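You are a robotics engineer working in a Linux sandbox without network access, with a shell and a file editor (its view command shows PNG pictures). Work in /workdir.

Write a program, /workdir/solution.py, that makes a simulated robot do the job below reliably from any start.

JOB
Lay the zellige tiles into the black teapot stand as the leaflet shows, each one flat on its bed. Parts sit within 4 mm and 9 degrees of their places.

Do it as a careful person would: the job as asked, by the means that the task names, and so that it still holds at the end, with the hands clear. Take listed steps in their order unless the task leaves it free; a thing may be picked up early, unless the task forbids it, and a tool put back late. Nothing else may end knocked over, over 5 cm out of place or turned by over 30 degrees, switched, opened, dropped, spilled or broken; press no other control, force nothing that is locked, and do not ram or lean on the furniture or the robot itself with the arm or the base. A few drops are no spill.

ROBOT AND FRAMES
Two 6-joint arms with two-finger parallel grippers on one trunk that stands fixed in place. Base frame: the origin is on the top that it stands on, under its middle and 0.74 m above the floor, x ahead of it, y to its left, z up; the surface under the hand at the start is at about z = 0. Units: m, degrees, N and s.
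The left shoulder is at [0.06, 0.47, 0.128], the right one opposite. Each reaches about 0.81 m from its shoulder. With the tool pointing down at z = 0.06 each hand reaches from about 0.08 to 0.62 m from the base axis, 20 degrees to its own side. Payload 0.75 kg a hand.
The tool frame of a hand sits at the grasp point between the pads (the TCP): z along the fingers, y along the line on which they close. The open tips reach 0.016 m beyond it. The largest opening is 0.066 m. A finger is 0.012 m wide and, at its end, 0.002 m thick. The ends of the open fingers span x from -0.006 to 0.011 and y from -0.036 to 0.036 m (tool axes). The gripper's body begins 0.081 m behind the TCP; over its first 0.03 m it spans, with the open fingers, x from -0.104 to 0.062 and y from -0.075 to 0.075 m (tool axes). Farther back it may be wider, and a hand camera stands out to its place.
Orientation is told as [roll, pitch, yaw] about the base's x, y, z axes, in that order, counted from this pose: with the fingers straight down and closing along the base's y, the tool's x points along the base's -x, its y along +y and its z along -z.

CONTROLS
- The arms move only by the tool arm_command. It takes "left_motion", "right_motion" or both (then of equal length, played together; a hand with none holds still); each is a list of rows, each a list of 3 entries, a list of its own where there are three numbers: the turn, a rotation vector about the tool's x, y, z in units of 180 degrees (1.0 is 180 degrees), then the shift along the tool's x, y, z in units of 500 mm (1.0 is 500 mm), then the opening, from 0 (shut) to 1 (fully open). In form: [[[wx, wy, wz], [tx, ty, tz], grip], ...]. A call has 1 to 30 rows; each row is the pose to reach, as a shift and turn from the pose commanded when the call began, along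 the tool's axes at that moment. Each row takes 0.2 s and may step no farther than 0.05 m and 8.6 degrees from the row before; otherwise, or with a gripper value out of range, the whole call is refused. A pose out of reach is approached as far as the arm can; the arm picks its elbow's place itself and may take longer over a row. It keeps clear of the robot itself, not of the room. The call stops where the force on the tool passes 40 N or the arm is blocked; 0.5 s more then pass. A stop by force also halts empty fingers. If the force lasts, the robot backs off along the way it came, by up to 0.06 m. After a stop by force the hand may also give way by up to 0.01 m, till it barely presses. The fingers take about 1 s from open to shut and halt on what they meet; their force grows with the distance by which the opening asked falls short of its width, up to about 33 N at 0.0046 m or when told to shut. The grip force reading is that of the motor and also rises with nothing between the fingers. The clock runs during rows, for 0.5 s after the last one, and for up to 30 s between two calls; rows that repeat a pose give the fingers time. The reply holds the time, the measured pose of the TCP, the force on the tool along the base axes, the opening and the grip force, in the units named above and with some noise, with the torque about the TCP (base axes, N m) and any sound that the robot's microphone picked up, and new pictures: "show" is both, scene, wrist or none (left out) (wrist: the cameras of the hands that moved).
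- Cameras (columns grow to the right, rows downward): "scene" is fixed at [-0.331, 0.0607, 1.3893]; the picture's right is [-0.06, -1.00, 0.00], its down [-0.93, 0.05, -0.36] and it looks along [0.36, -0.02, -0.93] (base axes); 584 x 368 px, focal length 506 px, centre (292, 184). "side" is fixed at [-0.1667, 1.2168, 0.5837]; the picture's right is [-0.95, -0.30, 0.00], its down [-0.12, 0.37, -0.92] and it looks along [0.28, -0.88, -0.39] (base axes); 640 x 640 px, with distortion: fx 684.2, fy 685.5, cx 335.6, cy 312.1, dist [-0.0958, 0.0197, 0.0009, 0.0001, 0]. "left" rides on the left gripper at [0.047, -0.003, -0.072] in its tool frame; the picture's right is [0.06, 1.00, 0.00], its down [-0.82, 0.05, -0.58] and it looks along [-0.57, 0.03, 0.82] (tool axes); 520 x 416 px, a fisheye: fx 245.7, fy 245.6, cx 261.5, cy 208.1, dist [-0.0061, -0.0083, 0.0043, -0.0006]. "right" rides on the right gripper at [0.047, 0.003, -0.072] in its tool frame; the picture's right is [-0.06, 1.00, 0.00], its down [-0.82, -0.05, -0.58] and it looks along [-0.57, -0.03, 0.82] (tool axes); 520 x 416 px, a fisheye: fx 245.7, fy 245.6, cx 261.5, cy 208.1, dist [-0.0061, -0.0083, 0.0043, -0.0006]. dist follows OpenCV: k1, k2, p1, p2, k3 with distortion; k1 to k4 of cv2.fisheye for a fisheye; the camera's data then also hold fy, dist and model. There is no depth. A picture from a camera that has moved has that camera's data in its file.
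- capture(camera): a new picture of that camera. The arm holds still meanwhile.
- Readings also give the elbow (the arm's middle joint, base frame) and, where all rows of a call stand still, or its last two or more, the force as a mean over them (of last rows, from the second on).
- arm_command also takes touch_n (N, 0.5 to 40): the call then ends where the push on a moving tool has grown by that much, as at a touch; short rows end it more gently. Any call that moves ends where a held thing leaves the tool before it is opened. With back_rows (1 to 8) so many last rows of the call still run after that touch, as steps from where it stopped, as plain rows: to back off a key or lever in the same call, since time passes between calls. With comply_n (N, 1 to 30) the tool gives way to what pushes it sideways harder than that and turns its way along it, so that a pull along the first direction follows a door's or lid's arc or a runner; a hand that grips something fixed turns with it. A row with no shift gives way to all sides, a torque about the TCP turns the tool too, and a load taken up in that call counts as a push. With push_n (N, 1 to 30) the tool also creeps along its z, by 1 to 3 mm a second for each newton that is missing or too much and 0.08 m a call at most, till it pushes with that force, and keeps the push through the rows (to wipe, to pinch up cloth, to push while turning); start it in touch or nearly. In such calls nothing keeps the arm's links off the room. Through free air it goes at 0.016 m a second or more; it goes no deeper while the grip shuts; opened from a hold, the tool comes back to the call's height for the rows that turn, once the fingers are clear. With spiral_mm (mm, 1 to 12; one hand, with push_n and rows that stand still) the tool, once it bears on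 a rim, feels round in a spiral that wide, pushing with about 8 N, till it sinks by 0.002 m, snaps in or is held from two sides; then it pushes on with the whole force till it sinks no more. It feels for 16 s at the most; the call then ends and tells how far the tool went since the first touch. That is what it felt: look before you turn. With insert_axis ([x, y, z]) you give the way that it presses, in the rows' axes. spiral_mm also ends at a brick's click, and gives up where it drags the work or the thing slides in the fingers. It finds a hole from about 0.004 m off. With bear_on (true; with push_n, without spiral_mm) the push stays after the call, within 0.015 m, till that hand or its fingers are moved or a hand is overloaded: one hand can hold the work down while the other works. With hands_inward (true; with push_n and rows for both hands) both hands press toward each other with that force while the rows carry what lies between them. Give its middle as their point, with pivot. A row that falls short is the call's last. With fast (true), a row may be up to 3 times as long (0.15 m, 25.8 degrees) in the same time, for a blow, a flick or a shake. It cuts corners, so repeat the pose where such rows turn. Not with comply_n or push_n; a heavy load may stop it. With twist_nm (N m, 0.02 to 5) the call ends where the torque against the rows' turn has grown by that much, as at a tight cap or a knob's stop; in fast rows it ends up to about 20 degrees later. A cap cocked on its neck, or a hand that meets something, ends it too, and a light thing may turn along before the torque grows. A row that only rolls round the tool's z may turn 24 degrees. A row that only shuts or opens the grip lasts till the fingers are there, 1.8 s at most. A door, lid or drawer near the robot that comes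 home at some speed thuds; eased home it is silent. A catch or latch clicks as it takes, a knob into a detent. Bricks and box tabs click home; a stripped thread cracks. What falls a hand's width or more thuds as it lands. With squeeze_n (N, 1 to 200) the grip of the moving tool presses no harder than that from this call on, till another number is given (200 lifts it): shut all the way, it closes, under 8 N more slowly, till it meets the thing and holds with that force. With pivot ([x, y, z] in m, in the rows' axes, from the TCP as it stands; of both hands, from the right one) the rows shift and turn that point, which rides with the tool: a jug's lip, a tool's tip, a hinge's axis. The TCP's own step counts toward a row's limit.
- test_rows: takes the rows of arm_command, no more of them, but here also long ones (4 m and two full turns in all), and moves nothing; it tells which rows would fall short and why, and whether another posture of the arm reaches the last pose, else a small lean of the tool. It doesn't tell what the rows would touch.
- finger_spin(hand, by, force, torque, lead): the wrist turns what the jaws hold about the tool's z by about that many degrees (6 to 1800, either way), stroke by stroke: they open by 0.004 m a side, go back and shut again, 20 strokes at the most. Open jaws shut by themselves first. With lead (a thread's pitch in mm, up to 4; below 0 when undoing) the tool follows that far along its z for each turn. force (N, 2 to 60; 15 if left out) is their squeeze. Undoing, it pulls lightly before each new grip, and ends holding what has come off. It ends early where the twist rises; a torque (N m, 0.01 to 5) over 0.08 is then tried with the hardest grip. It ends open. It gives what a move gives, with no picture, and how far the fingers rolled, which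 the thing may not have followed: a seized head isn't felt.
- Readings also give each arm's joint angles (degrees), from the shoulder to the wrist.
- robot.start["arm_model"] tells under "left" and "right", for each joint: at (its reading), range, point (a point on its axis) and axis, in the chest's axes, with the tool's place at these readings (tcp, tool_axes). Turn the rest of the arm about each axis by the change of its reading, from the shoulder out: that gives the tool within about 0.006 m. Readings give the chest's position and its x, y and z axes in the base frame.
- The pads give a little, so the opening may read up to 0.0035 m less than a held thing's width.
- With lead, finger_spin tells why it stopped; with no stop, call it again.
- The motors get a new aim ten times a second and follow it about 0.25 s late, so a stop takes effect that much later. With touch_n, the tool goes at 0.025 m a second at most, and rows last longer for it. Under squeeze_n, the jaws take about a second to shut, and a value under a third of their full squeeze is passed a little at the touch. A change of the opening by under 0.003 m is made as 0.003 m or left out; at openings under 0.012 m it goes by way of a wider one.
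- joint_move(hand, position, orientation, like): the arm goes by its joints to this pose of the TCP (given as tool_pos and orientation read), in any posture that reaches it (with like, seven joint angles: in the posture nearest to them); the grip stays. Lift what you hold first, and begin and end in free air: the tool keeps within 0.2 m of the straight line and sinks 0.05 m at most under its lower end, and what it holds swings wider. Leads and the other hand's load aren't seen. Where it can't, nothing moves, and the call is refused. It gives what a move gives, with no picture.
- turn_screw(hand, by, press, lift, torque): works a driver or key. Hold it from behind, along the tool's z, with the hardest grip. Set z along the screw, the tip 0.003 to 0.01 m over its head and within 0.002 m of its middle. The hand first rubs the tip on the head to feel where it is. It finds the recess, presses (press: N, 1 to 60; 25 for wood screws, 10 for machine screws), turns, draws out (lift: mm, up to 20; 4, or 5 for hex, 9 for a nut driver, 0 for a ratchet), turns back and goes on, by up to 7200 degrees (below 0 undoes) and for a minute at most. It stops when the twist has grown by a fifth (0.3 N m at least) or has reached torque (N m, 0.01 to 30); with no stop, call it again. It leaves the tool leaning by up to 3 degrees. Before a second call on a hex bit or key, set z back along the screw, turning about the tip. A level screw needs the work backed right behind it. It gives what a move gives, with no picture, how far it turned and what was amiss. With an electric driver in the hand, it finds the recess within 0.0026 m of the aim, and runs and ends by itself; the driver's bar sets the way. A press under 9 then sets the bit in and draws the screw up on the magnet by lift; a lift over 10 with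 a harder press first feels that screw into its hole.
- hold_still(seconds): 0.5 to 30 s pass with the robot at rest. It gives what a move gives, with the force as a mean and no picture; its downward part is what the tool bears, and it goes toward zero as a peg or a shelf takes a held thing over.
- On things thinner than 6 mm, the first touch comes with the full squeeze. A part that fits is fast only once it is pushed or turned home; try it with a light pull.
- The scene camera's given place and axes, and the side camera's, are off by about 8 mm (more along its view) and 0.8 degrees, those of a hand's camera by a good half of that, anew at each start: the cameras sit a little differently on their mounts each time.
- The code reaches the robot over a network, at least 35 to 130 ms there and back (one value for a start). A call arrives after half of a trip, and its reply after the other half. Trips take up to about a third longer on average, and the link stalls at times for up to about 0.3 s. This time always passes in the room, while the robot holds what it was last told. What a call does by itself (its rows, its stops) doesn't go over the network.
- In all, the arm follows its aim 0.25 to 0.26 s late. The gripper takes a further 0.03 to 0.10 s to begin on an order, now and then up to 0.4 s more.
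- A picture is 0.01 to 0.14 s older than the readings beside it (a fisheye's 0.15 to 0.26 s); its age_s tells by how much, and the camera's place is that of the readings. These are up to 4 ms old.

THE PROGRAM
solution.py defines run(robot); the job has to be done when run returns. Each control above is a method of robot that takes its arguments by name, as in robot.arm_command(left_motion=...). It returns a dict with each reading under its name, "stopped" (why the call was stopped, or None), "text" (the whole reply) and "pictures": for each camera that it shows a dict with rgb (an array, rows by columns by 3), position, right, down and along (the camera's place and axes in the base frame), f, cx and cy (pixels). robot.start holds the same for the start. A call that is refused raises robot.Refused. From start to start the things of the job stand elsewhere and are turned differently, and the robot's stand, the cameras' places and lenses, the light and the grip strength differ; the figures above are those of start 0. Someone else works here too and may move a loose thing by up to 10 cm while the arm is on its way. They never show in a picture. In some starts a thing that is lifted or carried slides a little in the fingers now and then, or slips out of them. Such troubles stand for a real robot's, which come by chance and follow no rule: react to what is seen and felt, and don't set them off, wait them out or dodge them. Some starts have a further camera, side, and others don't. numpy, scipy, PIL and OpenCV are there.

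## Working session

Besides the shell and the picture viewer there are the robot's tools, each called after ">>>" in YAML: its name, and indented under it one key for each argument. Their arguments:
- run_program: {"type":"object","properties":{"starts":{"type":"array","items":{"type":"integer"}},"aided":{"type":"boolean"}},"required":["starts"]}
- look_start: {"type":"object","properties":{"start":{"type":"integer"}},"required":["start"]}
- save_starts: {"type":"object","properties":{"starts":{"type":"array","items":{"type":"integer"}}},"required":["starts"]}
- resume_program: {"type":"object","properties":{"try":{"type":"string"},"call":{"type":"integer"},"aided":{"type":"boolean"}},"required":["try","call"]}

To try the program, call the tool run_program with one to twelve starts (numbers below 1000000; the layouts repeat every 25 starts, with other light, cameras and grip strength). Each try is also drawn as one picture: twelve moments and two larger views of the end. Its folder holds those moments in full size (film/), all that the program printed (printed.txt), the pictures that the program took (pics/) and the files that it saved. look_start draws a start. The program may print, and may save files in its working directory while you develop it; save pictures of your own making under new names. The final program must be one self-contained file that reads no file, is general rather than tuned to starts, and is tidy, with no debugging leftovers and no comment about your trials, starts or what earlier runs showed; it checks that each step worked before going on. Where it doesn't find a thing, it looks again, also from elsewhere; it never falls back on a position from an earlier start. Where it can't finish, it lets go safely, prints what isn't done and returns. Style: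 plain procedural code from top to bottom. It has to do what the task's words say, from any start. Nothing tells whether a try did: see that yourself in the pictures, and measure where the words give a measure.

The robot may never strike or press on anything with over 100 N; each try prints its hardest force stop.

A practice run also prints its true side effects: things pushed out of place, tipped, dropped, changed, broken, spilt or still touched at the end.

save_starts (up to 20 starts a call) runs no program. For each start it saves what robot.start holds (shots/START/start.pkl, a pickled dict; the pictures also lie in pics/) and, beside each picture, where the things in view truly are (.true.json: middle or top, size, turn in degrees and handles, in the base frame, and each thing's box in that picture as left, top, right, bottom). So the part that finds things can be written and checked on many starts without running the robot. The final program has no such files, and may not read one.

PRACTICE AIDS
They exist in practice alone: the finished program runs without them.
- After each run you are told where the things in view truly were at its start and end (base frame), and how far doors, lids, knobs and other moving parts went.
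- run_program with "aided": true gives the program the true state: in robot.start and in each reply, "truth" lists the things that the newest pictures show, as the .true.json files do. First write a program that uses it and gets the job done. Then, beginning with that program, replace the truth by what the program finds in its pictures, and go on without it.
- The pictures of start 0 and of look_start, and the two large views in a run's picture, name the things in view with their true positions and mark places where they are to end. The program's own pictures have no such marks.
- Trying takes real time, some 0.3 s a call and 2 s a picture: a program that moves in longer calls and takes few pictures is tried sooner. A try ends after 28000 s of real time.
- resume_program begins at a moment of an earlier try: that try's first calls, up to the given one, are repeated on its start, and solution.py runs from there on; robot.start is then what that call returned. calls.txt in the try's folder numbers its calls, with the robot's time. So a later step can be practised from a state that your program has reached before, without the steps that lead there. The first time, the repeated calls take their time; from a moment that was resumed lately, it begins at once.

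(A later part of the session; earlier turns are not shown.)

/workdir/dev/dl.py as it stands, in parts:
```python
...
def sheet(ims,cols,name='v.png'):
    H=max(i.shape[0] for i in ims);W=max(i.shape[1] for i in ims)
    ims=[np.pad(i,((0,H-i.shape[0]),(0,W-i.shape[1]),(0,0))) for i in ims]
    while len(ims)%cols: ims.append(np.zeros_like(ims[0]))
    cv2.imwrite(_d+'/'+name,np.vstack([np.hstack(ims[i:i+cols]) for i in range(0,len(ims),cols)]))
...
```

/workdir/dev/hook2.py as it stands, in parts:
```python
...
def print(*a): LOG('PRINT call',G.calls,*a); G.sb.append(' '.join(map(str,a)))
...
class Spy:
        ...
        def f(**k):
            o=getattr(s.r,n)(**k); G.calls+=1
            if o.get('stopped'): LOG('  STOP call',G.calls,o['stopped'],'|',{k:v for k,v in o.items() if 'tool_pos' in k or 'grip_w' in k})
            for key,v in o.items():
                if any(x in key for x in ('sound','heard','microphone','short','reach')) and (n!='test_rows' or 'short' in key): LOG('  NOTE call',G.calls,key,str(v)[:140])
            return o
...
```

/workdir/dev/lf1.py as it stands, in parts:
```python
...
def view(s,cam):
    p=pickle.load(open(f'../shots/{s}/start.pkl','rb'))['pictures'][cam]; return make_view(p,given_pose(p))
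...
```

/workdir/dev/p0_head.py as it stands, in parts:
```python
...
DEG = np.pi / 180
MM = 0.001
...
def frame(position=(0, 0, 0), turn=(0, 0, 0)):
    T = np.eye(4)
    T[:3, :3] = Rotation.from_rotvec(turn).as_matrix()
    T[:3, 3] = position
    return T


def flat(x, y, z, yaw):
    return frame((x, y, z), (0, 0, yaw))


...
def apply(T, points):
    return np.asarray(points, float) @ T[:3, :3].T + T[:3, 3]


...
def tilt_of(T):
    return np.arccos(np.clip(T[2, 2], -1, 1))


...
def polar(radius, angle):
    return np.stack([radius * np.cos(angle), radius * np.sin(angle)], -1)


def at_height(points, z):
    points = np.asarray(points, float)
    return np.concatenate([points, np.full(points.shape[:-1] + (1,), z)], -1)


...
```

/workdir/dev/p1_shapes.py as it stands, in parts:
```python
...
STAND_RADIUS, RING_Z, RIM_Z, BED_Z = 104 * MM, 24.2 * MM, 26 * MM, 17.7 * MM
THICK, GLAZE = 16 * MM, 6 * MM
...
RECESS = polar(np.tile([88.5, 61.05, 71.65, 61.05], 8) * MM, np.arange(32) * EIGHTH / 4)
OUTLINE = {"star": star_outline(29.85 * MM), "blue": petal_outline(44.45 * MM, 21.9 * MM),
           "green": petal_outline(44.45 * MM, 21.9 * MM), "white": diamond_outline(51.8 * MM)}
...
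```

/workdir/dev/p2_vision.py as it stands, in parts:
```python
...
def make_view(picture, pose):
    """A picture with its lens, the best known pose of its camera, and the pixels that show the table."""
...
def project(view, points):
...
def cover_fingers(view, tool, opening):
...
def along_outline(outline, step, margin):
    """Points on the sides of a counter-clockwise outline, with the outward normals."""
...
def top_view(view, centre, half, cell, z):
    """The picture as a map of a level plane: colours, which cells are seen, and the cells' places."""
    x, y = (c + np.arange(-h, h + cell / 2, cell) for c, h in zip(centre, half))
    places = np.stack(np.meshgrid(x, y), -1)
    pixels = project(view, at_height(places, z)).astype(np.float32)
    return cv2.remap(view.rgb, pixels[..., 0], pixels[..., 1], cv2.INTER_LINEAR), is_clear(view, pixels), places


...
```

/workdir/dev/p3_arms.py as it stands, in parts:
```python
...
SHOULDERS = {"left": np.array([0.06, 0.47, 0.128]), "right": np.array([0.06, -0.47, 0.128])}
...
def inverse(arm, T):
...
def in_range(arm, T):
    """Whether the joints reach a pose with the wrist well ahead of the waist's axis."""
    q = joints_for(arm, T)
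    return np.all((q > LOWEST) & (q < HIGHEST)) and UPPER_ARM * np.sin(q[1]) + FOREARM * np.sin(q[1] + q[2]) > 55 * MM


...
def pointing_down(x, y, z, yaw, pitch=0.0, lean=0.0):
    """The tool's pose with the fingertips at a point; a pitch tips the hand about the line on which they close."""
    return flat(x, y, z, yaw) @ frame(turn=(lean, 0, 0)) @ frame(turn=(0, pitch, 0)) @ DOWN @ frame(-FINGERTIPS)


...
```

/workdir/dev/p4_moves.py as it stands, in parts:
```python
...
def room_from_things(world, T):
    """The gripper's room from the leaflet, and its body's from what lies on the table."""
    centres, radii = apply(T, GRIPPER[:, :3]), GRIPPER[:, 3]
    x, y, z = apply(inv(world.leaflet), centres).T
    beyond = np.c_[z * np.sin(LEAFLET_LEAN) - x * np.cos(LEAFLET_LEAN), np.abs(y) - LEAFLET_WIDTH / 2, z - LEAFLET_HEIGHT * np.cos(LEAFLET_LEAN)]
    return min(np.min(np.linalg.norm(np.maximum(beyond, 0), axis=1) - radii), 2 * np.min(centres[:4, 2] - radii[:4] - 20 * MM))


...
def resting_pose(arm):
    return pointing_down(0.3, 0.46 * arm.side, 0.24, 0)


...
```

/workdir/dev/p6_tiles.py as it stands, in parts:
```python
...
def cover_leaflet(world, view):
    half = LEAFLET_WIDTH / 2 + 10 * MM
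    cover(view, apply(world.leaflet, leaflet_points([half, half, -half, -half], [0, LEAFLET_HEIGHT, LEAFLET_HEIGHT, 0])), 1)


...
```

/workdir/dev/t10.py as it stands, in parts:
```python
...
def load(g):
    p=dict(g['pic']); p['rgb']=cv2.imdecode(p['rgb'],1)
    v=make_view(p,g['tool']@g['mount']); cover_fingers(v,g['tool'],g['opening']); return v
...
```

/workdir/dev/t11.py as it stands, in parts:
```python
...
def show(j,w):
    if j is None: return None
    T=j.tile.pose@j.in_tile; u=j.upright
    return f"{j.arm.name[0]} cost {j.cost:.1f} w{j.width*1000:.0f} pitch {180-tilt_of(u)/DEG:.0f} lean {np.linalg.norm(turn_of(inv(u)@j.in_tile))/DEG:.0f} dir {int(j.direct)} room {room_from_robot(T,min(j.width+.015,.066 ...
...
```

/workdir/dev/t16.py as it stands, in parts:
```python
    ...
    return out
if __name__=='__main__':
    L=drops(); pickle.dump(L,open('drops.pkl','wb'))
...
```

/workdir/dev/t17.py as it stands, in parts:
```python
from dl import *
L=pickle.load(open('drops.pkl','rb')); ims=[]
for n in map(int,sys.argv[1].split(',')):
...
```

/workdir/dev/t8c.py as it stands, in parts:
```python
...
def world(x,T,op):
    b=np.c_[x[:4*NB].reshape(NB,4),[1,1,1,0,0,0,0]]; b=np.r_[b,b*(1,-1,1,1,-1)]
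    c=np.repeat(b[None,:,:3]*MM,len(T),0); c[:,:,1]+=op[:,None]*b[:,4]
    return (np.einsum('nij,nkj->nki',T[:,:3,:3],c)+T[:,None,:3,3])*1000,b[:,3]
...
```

```bash
cd /workdir/dev; cat > t18.py <<'EOF'
from dl import *
L=pickle.load(open('drops.pkl','rb'))
def mkview(g):
    p=dict(g['pic']); p['rgb']=cv2.imdecode(p['rgb'],1); v=make_view(p,g['tool']@g['mount']); cover_fingers(v,g['tool'],g['opening']); return v
KINDS=list(OUTLINE)
def draw_known(stand,tiles,eye,centre,half,cell):
    n=round(2*half/cell)+1
    canvas=np.zeros((n,n,2),np.float32)
    ring=[apply(stand,at_height(o,0))[:,:2] for o in (polar(STAND_RADIUS,np.arange(60)*6*DEG),RECESS)]
    solids=[(ring,0,RIM_Z,1),(ring[1:],BED_Z-MM,BED_Z,2)]
    for kind,pose in tiles:
        o=[apply(pose,at_height(OUTLINE[kind],0))[:,:2]]; top=pose[2,3]
        solids+=[(o,top-THICK,top-GLAZE,3),(o,top-GLAZE,top-0.001,8+KINDS.index(kind)),(o,top-0.0005,top,4+KINDS.index(kind))]
    layers=[(z,o,l) for o,a,b,l in solids for z in np.linspace(a,b,int((b-a)/MM)+2)]
    for z,o,l in sorted(layers,key=lambda x:x[0]):
        cv2.fillPoly(canvas,[np.round((eye[:2]+(q-eye[:2])*eye[2]/(eye[2]-z)-centre+half)/cell*8).astype(np.int32) for q in o],(z,l),shift=3)
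    return canvas[...,0],canvas[...,1].astype(int)
if __name__=='__main__':
    S={}
    for n,(d,j,V,D,t,E) in enumerate(L):
        for g in V:
            v=mkview(g); tiles=[(k,g['stand']@p) for k,p in g['laid'].values()]+[(k,p) for k,p in D['loose']]
            rgb,seen,places=top_view(v,D['spot'],(.15,.15),MM,0)
            h,lab=draw_known(g['stand'],tiles,v.pose[:3,3],D['spot'],.15,MM)
            wood=np.log(np.median(rgb[seen&(lab==0)],0)+8)
            m=np.log(rgb+8)-wood; f=np.stack([m[...,1]-(m[...,0]+m[...,2])/2,m[...,2]-m[...,0],m[...,1]],-1)
            for l in range(12):
                k=cv2.erode(np.uint8((lab==l)&seen),np.ones((3,3)))>0
                if k.sum()>10: S.setdefault(l,[]).append(f[k][np.random.randint(0,k.sum(),40)])
    names=['wood','rim','bed','clay']+KINDS+[k+'_side' for k in KINDS]
    ims=[]
    for l in range(12):
        if l not in S: continue
        X=np.concatenate(S[l]); print(names[l],len(X),'greener',np.percentile(X[:,0],[5,25,50,75,95]),'paler',np.percentile(X[:,1],[5,25,50,75,95]),'g',np.percentile(X[:,2],[5,25,50,75,95]))
    n=[2,9,19,35]
    for i in n:
        d,j,V,D,t,E=L[i]
        for g in V:
            v=mkview(g); tiles=[(k,g['stand']@p) for k,p in g['laid'].values()]+[(k,p) for k,p in D['loose']]
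            rgb,seen,places=top_view(v,D['spot'],(.15,.15),MM,0)
            h,lab=draw_known(g['stand'],tiles,v.pose[:3,3],D['spot'],.15,MM)
            im=np.uint8(rgb[...,::-1]*(0.5+0.5*seen[...,None])); e=(np.diff(lab,axis=0,prepend=0)!=0)|(np.diff(lab,axis=1,prepend=0)!=0)
            im[e]=im[e]*0.6+np.array([255,0,255])*.4; ims.append(im)
    sheet(ims,4)
EOF
python3 t18.py
```

```text
wood 5920 greener [-0.03 -0.01 -0.    0.01  0.02] paler [-0.1  -0.04  0.01  0.07  0.19] g [-0.37 -0.11  0.    0.1   0.24]
rim 5920 greener [-0.06 -0.05 -0.04 -0.03 -0.01] paler [0.3  0.49 0.56 0.6  0.64] g [-1.01 -0.65 -0.51 -0.34  0.04]
bed 5920 greener [-0.04 -0.03 -0.02 -0.    0.07] paler [-0.02  0.4   0.47  0.52  0.57] g [-1.18 -0.6  -0.33 -0.08  0.33]
clay 5520 greener [-0.1  -0.05 -0.02  0.    0.08] paler [-0.26 -0.01  0.13  0.31  0.51] g [-1.38 -1.04 -0.71 -0.47 -0.06]
star 4840 greener [0.03 0.25 0.33 0.41 0.5 ] paler [-1.07 -0.87 -0.67 -0.48  0.17] g [-0.09  0.15  0.27  0.36  0.53]
blue 4760 greener [-0.14 -0.13 -0.11 -0.09 -0.03] paler [0.52 1.09 1.28 1.43 1.62] g [-0.62 -0.4  -0.28 -0.16  0.52]
green 5360 greener [0.02 0.33 0.41 0.47 0.57] paler [0.5  0.76 0.86 0.94 1.11] g [-0.29 -0.04  0.08  0.2   0.54]
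white 3400 greener [-0.03 -0.02 -0.01 -0.    0.01] paler [0.37 0.46 0.5  0.53 0.56] g [0.18 0.5  0.6  0.69 0.77]
star_side 560 greener [0.02 0.11 0.21 0.29 0.37] paler [-0.82 -0.6  -0.48 -0.26  0.1 ] g [-0.72 -0.5  -0.3   0.01  0.26]
blue_side 3000 greener [-0.18 -0.14 -0.12 -0.09 -0.02] paler [0.52 0.75 0.96 1.22 1.47] g [-1.46 -1.16 -0.97 -0.79 -0.31]
green_side 3240 greener [0.01 0.17 0.29 0.38 0.5 ] paler [0.05 0.41 0.61 0.77 0.98] g [-1.23 -0.93 -0.68 -0.43  0.33]
white_side 1920 greener [-0.05 -0.03 -0.02 -0.01  0.03] paler [0.02 0.24 0.37 0.44 0.52] g [-0.71 -0.2  -0.04  0.09  0.33]
```

View /workdir/dev/v.png

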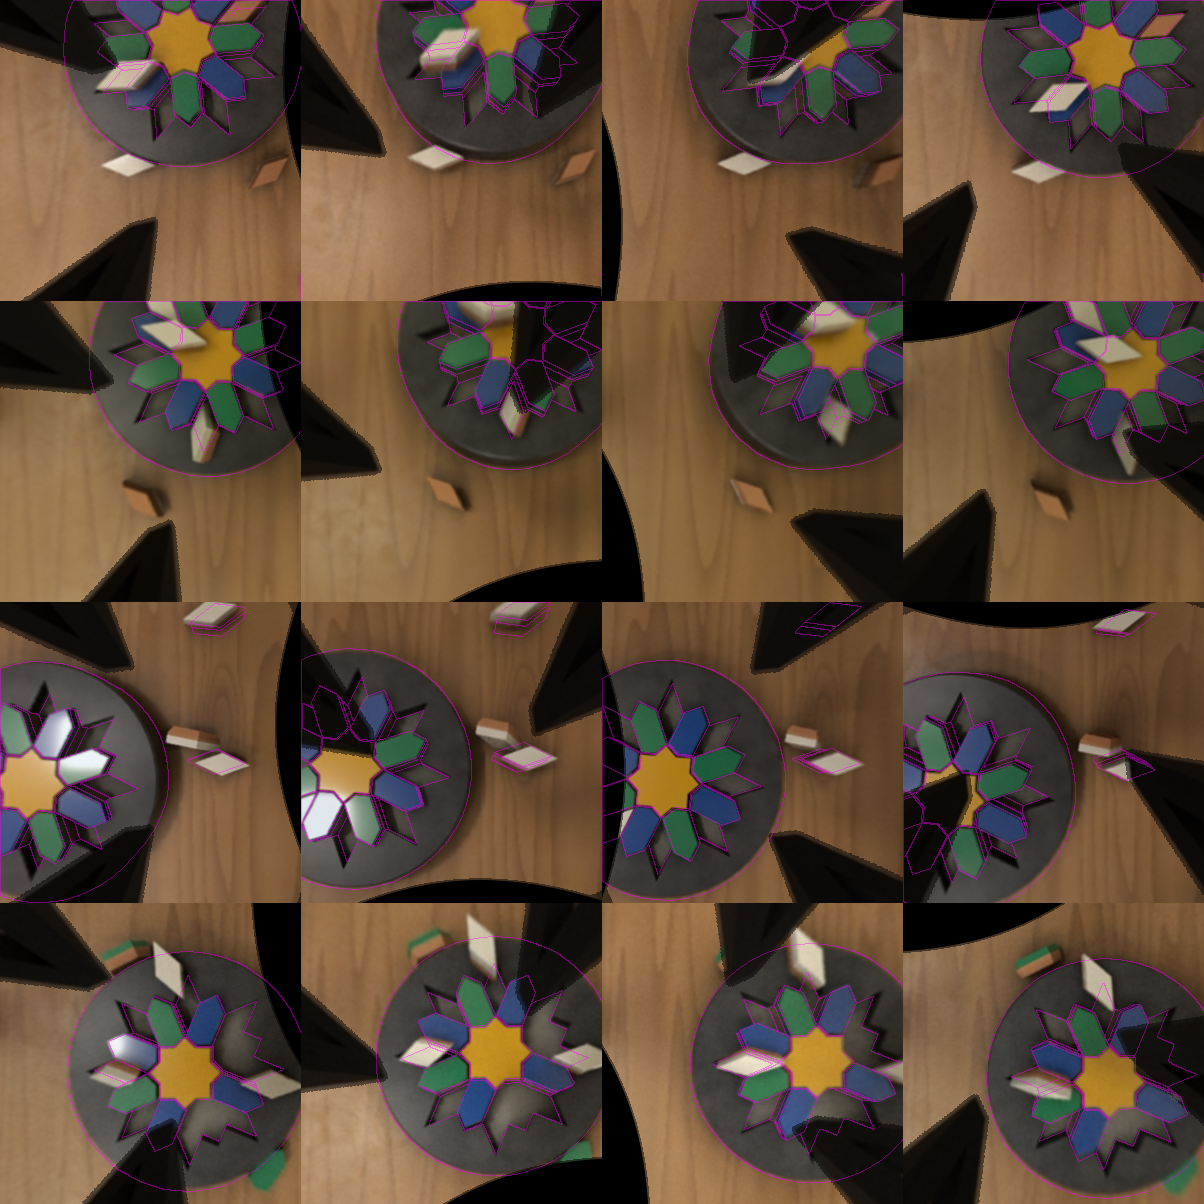

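```bash
cd /workdir/dev; cat > t19.py <<'EOF'
from t18 import *
for n in (1,9,22,27):
    d,j,V,D,t,E=L[n]
    for g in V:
        v=mkview(g); tiles=[(k,g['stand']@p) for k,p in g['laid'].values()]+[(k,p) for k,p in D['loose']]
        c=np.array(t['centre'][:2])
        rgb,seen,places=top_view(v,c,(.15,.15),MM,0.016)
        h,lab=draw_known(g['stand'],tiles,v.pose[:3,3],c,.15,MM)
        wood=np.log(np.median(rgb[seen&(lab==0)],0)+8)
        m=np.log(rgb+8)-wood; f=np.stack([m[...,1]-(m[...,0]+m[...,2])/2,m[...,2]-m[...,0],m[...,1]],-1)
        if seen[150,150]: print(n,np.median(f[146:155,146:155].reshape(-1,3),0))
EOF
python3 t19.py; cat kin.py | head -40; sed -n 1,60p t11.py
```

```text
1 [-0.02 -0.14  0.06]
1 [-0.02 -0.1   0.12]
1 [-0.03 -0.06  0.11]
1 [-0.02 -0.1   0.09]
9 [-0.01 -0.14  0.  ]
9 [-0.02 -0.09  0.07]
9 [-0.04 -0.02  0.13]
9 [-0.02 -0.07  0.09]
22 [-0.04 -0.01  0.14]
22 [-0.03 -0.01  0.19]
22 [-0.02 -0.06  0.17]
22 [-0.03 -0.04  0.15]
27 [-0.04 -0.01  0.19]
27 [-0.04 -0.03  0.14]
27 [-0.01 -0.15  0.04]
27 [-0.03 -0.06  0.12]
import numpy as np
from scipy.spatial.transform import Rotation as Rot
DOWN=np.diag([-1.,1,-1])
SH={'left':np.array([0.06,0.47,0.128]),'right':np.array([0.06,-0.47,0.128])}
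L1,L2,L3=0.306,0.300,0.1997
def pose(p,rpy=(0,0,0)):
    T=np.eye(4); T[:3,:3]=Rot.from_euler('xyz',rpy,degrees=True).as_matrix()@DOWN; T[:3,3]=p; return T
def rpy_of(T): return Rot.from_matrix(T[:3,:3]@DOWN).as_euler('xyz',degrees=True)
def Rx(a): c,s=np.cos(a),np.sin(a); return np.array([[1,0,0],[0,c,-s],[0,s,c]])
def Ry(a): c,s=np.cos(a),np.sin(a); return np.array([[c,0,s],[0,1,0],[-s,0,c]])
def Rz(a): c,s=np.cos(a),np.sin(a); return np.array([[c,-s,0],[s,c,0],[0,0,1]])
TOOL=np.array([[0,0,1.],[0,1,0],[-1,0,0]])
def fk(h,q):
    """q: azimuth, upper arm's lean from upright, elbow bend, forearm roll, wrist bend, tool roll"""
    A=Rz(q[0])@Ry(q[1]); B=A@Ry(q[2]-np.pi/2); C=B@Rx(q[3])@Ry(q[4])@Rx(q[5])
    T=np.eye(4); T[:3,:3]=C@TOOL; T[:3,3]=SH[h]+L1*A[:,2]+L2*B[:,0]+L3*C[:,0]; return T
def ik(h,T):
    w=T[:3,3]-L3*T[:3,2]-SH[h]; az=np.arctan2(w[1],w[0]); r=np.hypot(w[0],w[1]); d=np.linalg.norm(w)
    el=np.arccos(np.clip((d*d-L1*L1-L2*L2)/(2*L1*L2),-1,1))
    sh=np.arctan2(r,w[2])-np.arctan2(L2*np.sin(el),L1+L2*np.cos(el))
    M=(Rz(az)@Ry(sh+el-np.pi/2)).T@T[:3,:3]@TOOL.T
    return np.array([az,sh,el,np.arctan2(M[1,0],-M[2,0]),np.arccos(np.clip(M[0,0],-1,1)),np.arctan2(M[0,1],M[0,2])])
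from dl import *
def mkarm(n):
    a=SimpleNamespace(name=n,shoulder=SHOULDERS[n],side=np.sign(SHOULDERS[n][1]),offsets=np.zeros(6),load=None); a.q=inverse(a,resting_pose(a)); return a
arms=[mkarm(n) for n in SHOULDERS]
def show(j,w):
    if j is None: return None
    T=j.tile.pose@j.in_tile; u=j.upright
    return f"{j.arm.name[0]} cost {j.cost:.1f} w{j.width*1000:.0f} pitch {180-tilt_of(u)/DEG:.0f} lean {np.linalg.norm(turn_of(inv(u)@j.in_tile))/DEG:.0f} dir {int(j.direct)} room {room_from_robot(T,min(j.width+.015,.066))*1000:.0f}/{room_from_things(w,T)*1000:.0f}"
if sys.argv[1]=='real':
  for s in range(20):
    tr=json.load(open(f'../shots/{s}/pics/000_scene.true.json'))['things']; st=[t for t in tr if 'stand' in t['name']][0]
    p=pickle.load(open(f'../shots/{s}/start.pkl','rb'))['pictures']['scene']
    w=SimpleNamespace(arms=arms,stand=flat(*st['centre'][:2],0,wrap(st['yaw']*DEG,EIGHTH)),leaflet=seek_leaflet(make_view(p,given_pose(p))),laid={},failed=[])
    for t in tr:
        if 'tile' not in t['name']: continue
        k={'star':'star','peta':'blue','diam':'white'}[t['name'][:4]]; w.loose=[SimpleNamespace(kind=k,pose=flat(*t['centre'][:2],THICK,t['yaw']*DEG))]
        j=plan(w,k)
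        if j is None or j.cost>8.5 or j.cost>3 and j.direct: print(s,k,t['centre'][:2],t['yaw'],show(j,w))
else:
  w=SimpleNamespace(arms=arms,stand=flat(.285,0,0,0),leaflet=flat(.52,0,0,0),laid={},failed=[])
  for k in ('star','blue','white'):
    for r in (.12,.13,.14,.155):
      for az in (0,45,90):
        o=[]
        for rel in range(0,91,15) if k!='star' else (0,22):
            w.loose=[SimpleNamespace(kind=k,pose=flat(*(arms[1].shoulder[:2]+polar(r,az*DEG)),THICK,(az+rel)*DEG))]
            j=plan(w,k); o.append('   -   ' if j is None else '%s%3.0f/%-3.0f'%('E' if j.width>.04 and k!='star' else ' ',j.cost,1000*room_from_robot(j.tile.pose@j.in_tile,min(j.width+.015,.066))))
        print(k,r,az,*o)
```

```bash
cd /workdir/dev; cat > p8_stray.py <<'EOF'

# ---------------------------------------------------------------- finding a tile that has fallen

# How much greener, paler and brighter than the wood each material looks from above, and by how much these vary (as logarithms).
LOOKS = {"wood": (0, 0, 0, 0.025, 0.09, 0.3), "rim": (-0.04, 0.55, -0.4, 0.025, 0.1, 0.3), "bed": (-0.02, 0.48, -0.2, 0.03, 0.1, 0.3),
         "clay": (-0.03, -0.05, 0.1, 0.03, 0.12, 0.25), "star": (0.33, -0.67, 0.27, 0.1, 0.22, 0.25),
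         "blue": (-0.13, 1.28, -0.28, 0.045, 0.27, 0.25), "green": (0.41, 0.86, 0.05, 0.11, 0.18, 0.27),
         "white": (-0.01, 0.5, 0.6, 0.025, 0.09, 0.2)}
MATERIALS = list(LOOKS)
PIVOT = np.array([0, 0, -GLAZE / 2])


def surface(kind, step):
    """Points all over a tile, with their normals times the area that each stands for."""
    points, normals = along_outline(OUTLINE[kind], step, step / 2)
    side = cv2.arcLength(np.float32(OUTLINE[kind]), True) / len(points)
    grid = np.array(list(itertools.product(np.arange(-10, 11) * step, np.arange(-9.5, 10) * step)))
    face = grid[[cv2.pointPolygonTest(np.float32(OUTLINE[kind]), tuple(point), False) > 0 for point in grid]]
    parts = [(at_height(points, -depth * MM), normals * side * height * MM) for depth, height in ((1.5, 3), (4.5, 3), (8.5, 5), (13.5, 5))]
    parts += [(at_height(face, z), at_height(0 * face, up * step ** 2)) for z, up in ((0, 1), (-THICK, -1))]
    return [np.concatenate(part) for part in zip(*parts)]


def draw_known(world, eye, places):
    """The height and the material of the stand and the known tiles, as the eye sees them against a map of the table."""
    disc, recess = (apply(world.stand, at_height(outline, 0))[:, :2] for outline in (polar(STAND_RADIUS, np.arange(60) * 6 * DEG), RECESS))
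    solids = [([disc, recess], 0, RIM_Z, "rim"), ([recess], BED_Z, BED_Z, "bed")]
    for kind, pose in [(kind, world.stand @ pose) for kind, pose in world.laid.values()] + [(tile.kind, tile.pose) for tile in world.loose]:
        outline, top = apply(pose, at_height(OUTLINE[kind], 0))[:, :2], pose[2, 3]
        solids += [([outline], top - THICK, top - GLAZE, "clay"), ([outline], top - GLAZE, top, kind)]
    layers = [(z, outlines, material) for outlines, low, high, material in solids for z in np.linspace(low, high, 1 + round((high - low) / MM))]
    canvas, cell = np.zeros(places.shape, np.float32), places[0, 1, 0] - places[0, 0, 0]
    for z, outlines, material in sorted(layers, key=lambda layer: layer[0]):
        cells = [(on_table(eye, at_height(outline, z)) - places[0, 0]) / cell for outline in outlines]
        cv2.fillPoly(canvas, [np.round(8 * corners).astype(np.int32) for corners in cells], (z, MATERIALS.index(material)), shift=3)
    return canvas[..., 0], canvas[..., 1]


def on_table(eye, points):
    return eye[:2] + (points[..., :2] - eye[:2]) * eye[2] / (eye[2] - points[..., 2:])


def weigh(world, view, kind, centre, half, cell):
    """Maps of how much better than the known things a tile explains a picture: by its glaze or its clay, lit or in the shade."""
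    def likeness(material, shade):
        mean = np.multiply(LOOKS[material][:3], (1 - 0.28 * shade, 1 - 0.28 * shade, 1)) - (0, 0, 0.68 * shade)
        spread = np.multiply(LOOKS[material][3:], (1, 1 + 0.4 * shade, 1 + 0.3 * shade))
        return -3.5 * np.log1p(np.sum(((colour - mean) / spread) ** 2, -1) / 4) - np.log(spread.prod())

    eye = view.pose[:3, 3]
    rgb, seen, places = top_view(view, centre, (half, half), cell, 0)
    heights, materials = draw_known(world, eye, places)
    colour = np.log((rgb + 8) / (np.median(rgb[seen & (materials == 0)], 0) + 8)) @ np.array([(-0.5, -1, 0), (1, 0, 1), (-0.5, 1, 0)])
    nearby = np.ones((2 * round(2.5 * MM / cell) + 1,) * 2)
    known = np.max([np.where(cv2.dilate(np.uint8(materials == i), nearby), likeness(material, shade), -np.inf)
                    for i, material in enumerate(MATERIALS) for shade in (0, 1)], 0)
    maps = np.array([np.clip((likeness(material, shade) - known) / 3, -1, 1) * seen for material in (kind, "clay") for shade in (0, 1)], np.float32)
    return SimpleNamespace(eye=eye, corner=places[0, 0], cell=cell, maps=maps, heights=heights, seen=seen)


def map_cells(evidence, points):
    cells = np.clip((on_table(evidence.eye, points) - evidence.corner) / evidence.cell + 0.5, 0, len(evidence.seen) - 1).astype(int)
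    return cells[..., 1], cells[..., 0]


def support(evidences, model, turns, places):
    """For poses of a tile: the area of the pictures that speaks for each, and the area of its glaze that they should show."""
    points, areas = (np.einsum("nij,pj->npi", turns.as_matrix(), part) for part in (model[0] - PIVOT, model[1]))
    points += places[:, None]
    is_glaze = model[0][:, 2] > -GLAZE
    layer = np.where(is_glaze, 0, 2) + (areas[..., 2] < 0.5 * np.linalg.norm(model[1], axis=1))
    score, glaze = 0, 0
    for evidence in evidences:
        cells, way = map_cells(evidence, points), evidence.eye - places
        shown = np.maximum(np.einsum("npi,ni->np", areas, way / np.linalg.norm(way, axis=1, keepdims=True)), 0)
        shown *= (points[..., 2] > evidence.heights[cells] - 1.5 * MM) * evidence.seen[cells]
        score, glaze = score + np.sum(shown * evidence.maps[(layer, *cells)], 1), glaze + shown @ is_glaze
    return score, glaze


def suspects(evidences, centre, half):
    """Places at which the pictures agree on glaze that no known tile accounts for, the likeliest first."""
    across = np.arange(-half, half, 3 * MM)
    places = np.stack(np.meshgrid(across + centre[0], across + centre[1], np.arange(3, 52, 4) * MM), -1)
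    votes = sum(cv2.GaussianBlur(np.maximum(evidence.maps[:2].max(0), 0), (0, 0), 3 * MM / evidence.cell)[map_cells(evidence, places)] ** 0.5
                for evidence in evidences)
    while True:
        place = places[np.unravel_index(np.argmax(votes), votes.shape)]
        votes[np.linalg.norm(places[..., :2] - place[:2], axis=-1) < 30 * MM] = 0
        yield place


def fit_stray(evidences, kind, place):
    """Seeks a tile's pose near a place, however it may lie, by random trials that narrow down."""
    random, model = np.random.default_rng(0), surface(kind, 4 * MM)
    turns = Rotation.concatenate([Rotation.random(1500, random), Rotation.from_euler("z", random.uniform(0, 7, (300, 1)))])
    places = place + random.normal(0, 4 * MM, (len(turns), 3))
    flips = Rotation.from_rotvec(np.pi * np.r_[np.eye(3), np.zeros((17, 3))])
    score, _ = support(evidences, model, turns, places)
    for size, kept in zip(np.geomspace(1, 0.1, 24), np.geomspace(40, 3, 24).astype(int)):
        parents = np.repeat(np.argsort(-score)[:kept], 600 // kept)
        steps = random.normal(0, size, (len(parents), 6)) * (random.random((len(parents), 6)) < 0.6) * (np.diff(parents, prepend=-1) == 0)[:, None]
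        flip = flips[random.integers(0, len(flips), len(parents)) * steps.any(1) - ~steps.any(1)]
        turns, places = turns[parents] * flip * Rotation.from_rotvec(15 * DEG * steps[:, :3]), places[parents] + 3.5 * MM * steps[:, 3:]
        score, glaze = support(evidences, model, turns, places)
        score[score < np.repeat(score.reshape(kept, -1).max(1), 600 // kept)] = -np.inf
    best = np.argmax(score)
    pose = frame(places[best], turns[best].as_rotvec()) @ frame(-PIVOT)
    return SimpleNamespace(kind=kind, pose=pose, score=score[best], share=score[best] / max(glaze[best], 1e-4))
EOF
cat > t20.py <<'EOF'
from dl import *
L=pickle.load(open(sys.argv[1],'rb'))
def mkview(g):
    p=dict(g['pic']); p['rgb']=cv2.imdecode(p['rgb'],1); v=make_view(p,g['tool']@g['mount']); cover_fingers(v,g['tool'],g['opening']); return v
def wire(v,kind,pose,im,sc,org):
    o=OUTLINE[kind]
    for z,c in ((-THICK,(0,0,255)),(0,(255,0,255))):
        u=(project(v,apply(pose,at_height(o,z)))-org)*sc
        cv2.polylines(im,[np.round(u*8).astype(np.int32)],True,c,1,cv2.LINE_AA,shift=3)
ims=[]
sel=range(len(L)) if len(sys.argv)<3 else map(int,sys.argv[2].split(','))
for n in sel:
    d,j,V,D,t,E=L[n]; g=V[0]; kind=D['kind']
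    w=SimpleNamespace(stand=g['stand'],laid=g['laid'],loose=[SimpleNamespace(kind=k,pose=p) for k,p in D['loose']],leaflet=g['leaflet'])
    views=[mkview(g) for g in V]
    for v in views: cover_leaflet(w,v)
    st=[x for g in V for x in g['truth'] if 'stand' in x['name']]
    off=np.r_[np.array(st[0]['centre'][:2])-w.stand[:2,3],0] if st else 0
    t0=time.time()
    ev=[weigh(w,v,kind,D['spot'],0.2,MM) for v in views]; t1=time.time()
    for k,pl in zip(range(8),suspects(ev,D['spot'],0.11)):
        if t is None or np.linalg.norm(pl-(t['centre']-off))<0.028: break
    t2=time.time(); f=fit_stray(ev,kind,pl); c=apply(f.pose,(0,0,-THICK/2))
    print(n,kind,'rank',k,'of',1+sum(e[0]==kind for e in E),'true tilt',t and t['tilt'],'tilt %.0f'%(tilt_of(f.pose)/DEG),'err',t and (c-t['centre']+off)*1000,'score %.0f share %.2f'%(f.score*1e6,f.share),'t %.1f %.1f %.1f'%(t1-t0,t2-t1,time.time()-t2))
    if len(sys.argv)>2:
      for v,g in zip(views,V):
        u=project(v,c); im=cv2.resize(cv2.getRectSubPix(np.uint8(v.rgb[:,:,::-1]),(90,90),(float(u[0]),float(u[1]))),None,fx=2,fy=2,interpolation=cv2.INTER_CUBIC)
        wire(v,kind,f.pose,im,2,u-44.75); cv2.putText(im,str(n),(2,12),0,.45,(0,255,255),1); ims.append(im)
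if ims: sheet(ims,2*len(V) if len(V)<5 else len(V))
EOF
python3 t20.py drops.pkl
```

```text
0 white rank 0 of 1 true tilt 0 tilt 1 err [-1.47 -0.78  0.13] score 2018 share 0.87 t 0.5 0.0 0.9
1 white rank 7 of 1 true tilt 180 tilt 170 err [-1.15  1.47  0.66] score 471 share 1.41 t 0.5 0.0 0.9
2 white rank 0 of 2 true tilt 0 tilt 6 err [-0.64 -0.23  0.54] score 2075 share 0.93 t 0.5 0.0 0.9
3 white rank 0 of 3 true tilt 0 tilt 7 err [-0.21 -0.73  0.05] score 2045 share 0.88 t 0.5 0.0 1.0
4 blue rank 0 of 1 true tilt None tilt 6 err None score 3306 share 0.92 t 0.5 0.0 1.2
5 white rank 0 of 1 true tilt 0 tilt 5 err [1.18 0.37 1.3 ] score 2022 share 0.86 t 0.5 0.0 1.0
6 white rank 1 of 2 true tilt 20 tilt 19 err [ 1.76  0.82 -0.96] score 1784 share 0.80 t 0.5 0.0 1.0
7 white rank 0 of 1 true tilt 52 tilt 51 err [ 0.38  1.86 -0.58] score 1567 share 0.82 t 0.5 0.0 0.9
8 white rank 0 of 2 true tilt 0 tilt 17 err [0.14 0.62 0.93] score 2056 share 0.93 t 0.5 0.0 0.9
9 white rank 7 of 3 true tilt 180 tilt 97 err [  58.82 -130.41   13.03] score 701 share 2.54 t 0.5 0.0 0.9
10 white rank 0 of 4 true tilt 0 tilt 12 err [-4.4  -3.14 -0.44] score 2153 share 1.00 t 0.5 0.0 1.1
11 white rank 0 of 5 true tilt 0 tilt 3 err [-2.16  1.05 -0.48] score 2183 share 0.95 t 0.5 0.0 0.9
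12 white rank 0 of 6 true tilt 0 tilt 5 err [-0.33 -1.44 -0.69] score 1784 share 0.77 t 0.5 0.0 1.0
13 star rank 0 of 1 true tilt 0 tilt 4 err [-0.31 -0.2   0.64] score 7863 share 1.02 t 0.5 0.0 2.3
14 white rank 0 of 1 true tilt 0 tilt 1 err [ 0.19 -0.04 -0.06] score 2026 share 0.87 t 0.5 0.0 0.9
15 white rank 0 of 2 true tilt 0 tilt 8 err [-1.45  0.06 -0.72] score 1975 share 0.85 t 0.5 0.0 0.9
16 green rank 0 of 1 true tilt None tilt 60 err None score 3315 share 1.06 t 0.5 0.0 1.1
17 blue rank 0 of 1 true tilt 0 tilt 7 err [-1.2  -1.8   2.01] score 3843 share 1.07 t 0.5 0.0 1.1
18 blue rank 0 of 2 true tilt 90 tilt 90 err [ 0.39  0.34 -2.11] score 1457 share 1.58 t 0.5 0.0 1.1
19 white rank 0 of 1 true tilt 90 tilt 72 err [-0.64  3.21 -0.72] score 1526 share 1.20 t 0.5 0.0 0.9
20 white rank 0 of 2 true tilt 0 tilt 5 err [0.64 0.13 1.71] score 2082 share 0.90 t 0.5 0.0 0.9
21 white rank 0 of 3 true tilt 0 tilt 5 err [ 1.96  2.32 -0.02] score 2359 share 0.99 t 0.5 0.0 0.9
22 white rank 7 of 4 true tilt 180 tilt 61 err [-132.8   114.04    4.94] score 232 share 0.19 t 0.5 0.0 0.9
23 white rank 0 of 5 true tilt 90 tilt 74 err [ 1.91  0.81 -2.04] score 1309 share 0.86 t 0.5 0.0 0.9
24 white rank 0 of 1 true tilt 0 tilt 2 err [0.34 0.95 1.95] score 2034 share 0.87 t 0.5 0.0 0.9
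25 white rank 0 of 1 true tilt 0 tilt 3 err [-1.56  0.34 -0.11] score 1994 share 0.86 t 0.5 0.0 0.9
26 white rank 1 of 2 true tilt 90 tilt 80 err [-2.06  0.48 -0.2 ] score 1891 share 1.39 t 0.5 0.0 0.9
27 white rank 3 of 3 true tilt 180 tilt 169 err [-1.74  1.64 -3.22] score 609 share 2.38 t 0.5 0.0 0.9
28 white rank 1 of 4 true tilt 90 tilt 88 err [ 0.47 -1.74  0.17] score 2924 share 2.27 t 0.5 0.0 0.9
29 white rank 0 of 5 true tilt 0 tilt 3 err [1.53 1.09 0.42] score 2020 share 0.87 t 0.5 0.0 0.9
30 white rank 0 of 6 true tilt 0 tilt 3 err [-1.31  2.55 -0.61] score 2086 share 0.90 t 0.5 0.0 0.9
31 green rank 0 of 1 true tilt 0 tilt 2 err [-0.32  0.94  1.11] score 3355 share 0.98 t 0.5 0.0 1.1
32 white rank 0 of 1 true tilt 0 tilt 5 err [-1.01 -0.77  0.15] score 2028 share 0.87 t 0.5 0.0 0.9
33 white rank 0 of 2 true tilt 0 tilt 5 err [-0.13  0.39 -0.59] score 1860 share 0.80 t 0.5 0.0 0.9
34 green rank 0 of 2 true tilt 90 tilt 89 err [-0.25  1.24 -0.05] score 1438 share 1.16 t 0.5 0.0 1.1
35 white rank 1 of 3 true tilt 47 tilt 40 err [ 0.44 -0.15 -0.81] score 1785 share 0.91 t 0.5 0.0 0.9
36 white rank 0 of 4 true tilt 0 tilt 2 err [-1.13  1.22 -0.94] score 2042 share 0.90 t 0.5 0.0 0.9
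```

```bash
cd /workdir/dev; cat > t21.py <<'EOF'
from dl import *
def mkarm(n):
    a=SimpleNamespace(name=n,shoulder=SHOULDERS[n],side=np.sign(SHOULDERS[n][1]),offsets=np.zeros(6),load=None); a.q=inverse(a,resting_pose(a)); return a
arms=[mkarm(n) for n in SHOULDERS]
w=SimpleNamespace(arms=arms,stand=flat(.285,0,0,0),leaflet=flat(.92,0,0,0),laid={},failed=[],loose=[])
for p in range(-50,60,5): print(p,'%.0f %.0f'%tuple(1000*room_from_things(w,pointing_down(.3,-.3,.007,0,*x)) for x in ((p*DEG,0),(0,p*DEG))), end=' | ')
print()
a=arms[1]
for r in (.2,.25,.3,.35,.4,.45,.5):
    print(r,[max(p for p in range(0,55,5) if p==0 or in_range(a,pointing_down(.06+r,-.47,.007,y*DEG,p*DEG)) and in_range(a,pointing_down(.06+r,-.47,.049,y*DEG,p*DEG))) for y in range(0,360,30)])
print(pointing_down(0,0,0,0,.5))
EOF
python3 t21.py; grep -h SEATED ../runs/020*/log.txt | awk '{print $2,$3,$4}' | sort | uniq -c; grep -h "SEATED 3" ../runs/020*/log.txt | sed 's/.*\] //' | awk '{print $1}' | sort -n | head -8 | tr '\n' ' '
```

```text
-50 -17 -38 | -45 1 -17 | -40 18 3 | -35 35 23 | -30 51 41 | -25 66 59 | -20 80 75 | -15 92 90 | -10 104 103 | -5 113 115 | 0 122 122 | 5 124 115 | 10 118 103 | 15 96 90 | 20 73 75 | 25 48 59 | 30 22 41 | 35 -4 23 | 40 -32 3 | 45 -60 -17 | 50 -88 -38 | 55 -117 -59 | 
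0.2 [50, 50, 50, 50, 50, 30, 0, 30, 50, 50, 50, 50]
0.25 [50, 50, 50, 50, 45, 30, 0, 30, 45, 50, 50, 50]
0.3 [50, 50, 50, 50, 40, 30, 0, 30, 40, 50, 50, 50]
0.35 [50, 50, 50, 50, 40, 30, 0, 30, 40, 50, 50, 50]
0.4 [45, 50, 50, 50, 40, 30, 0, 30, 40, 50, 50, 50]
0.45 [35, 40, 50, 50, 45, 35, 0, 35, 45, 50, 50, 40]
0.5 [20, 20, 40, 50, 45, 35, 0, 35, 45, 50, 40, 20]
[[-0.88  0.   -0.48  0.01]
 [ 0.    1.    0.    0.  ]
 [ 0.48  0.   -0.88  0.01]
 [ 0.    0.    0.    1.  ]]
     44 1 True blue
     43 1 True green
     11 1 True star
     80 1 True white
     40 3 True blue
     40 3 True green
     10 3 True star
     80 3 True white
0.58 0.58 0.68 0.68 0.69 0.70 0.70 0.71 
```

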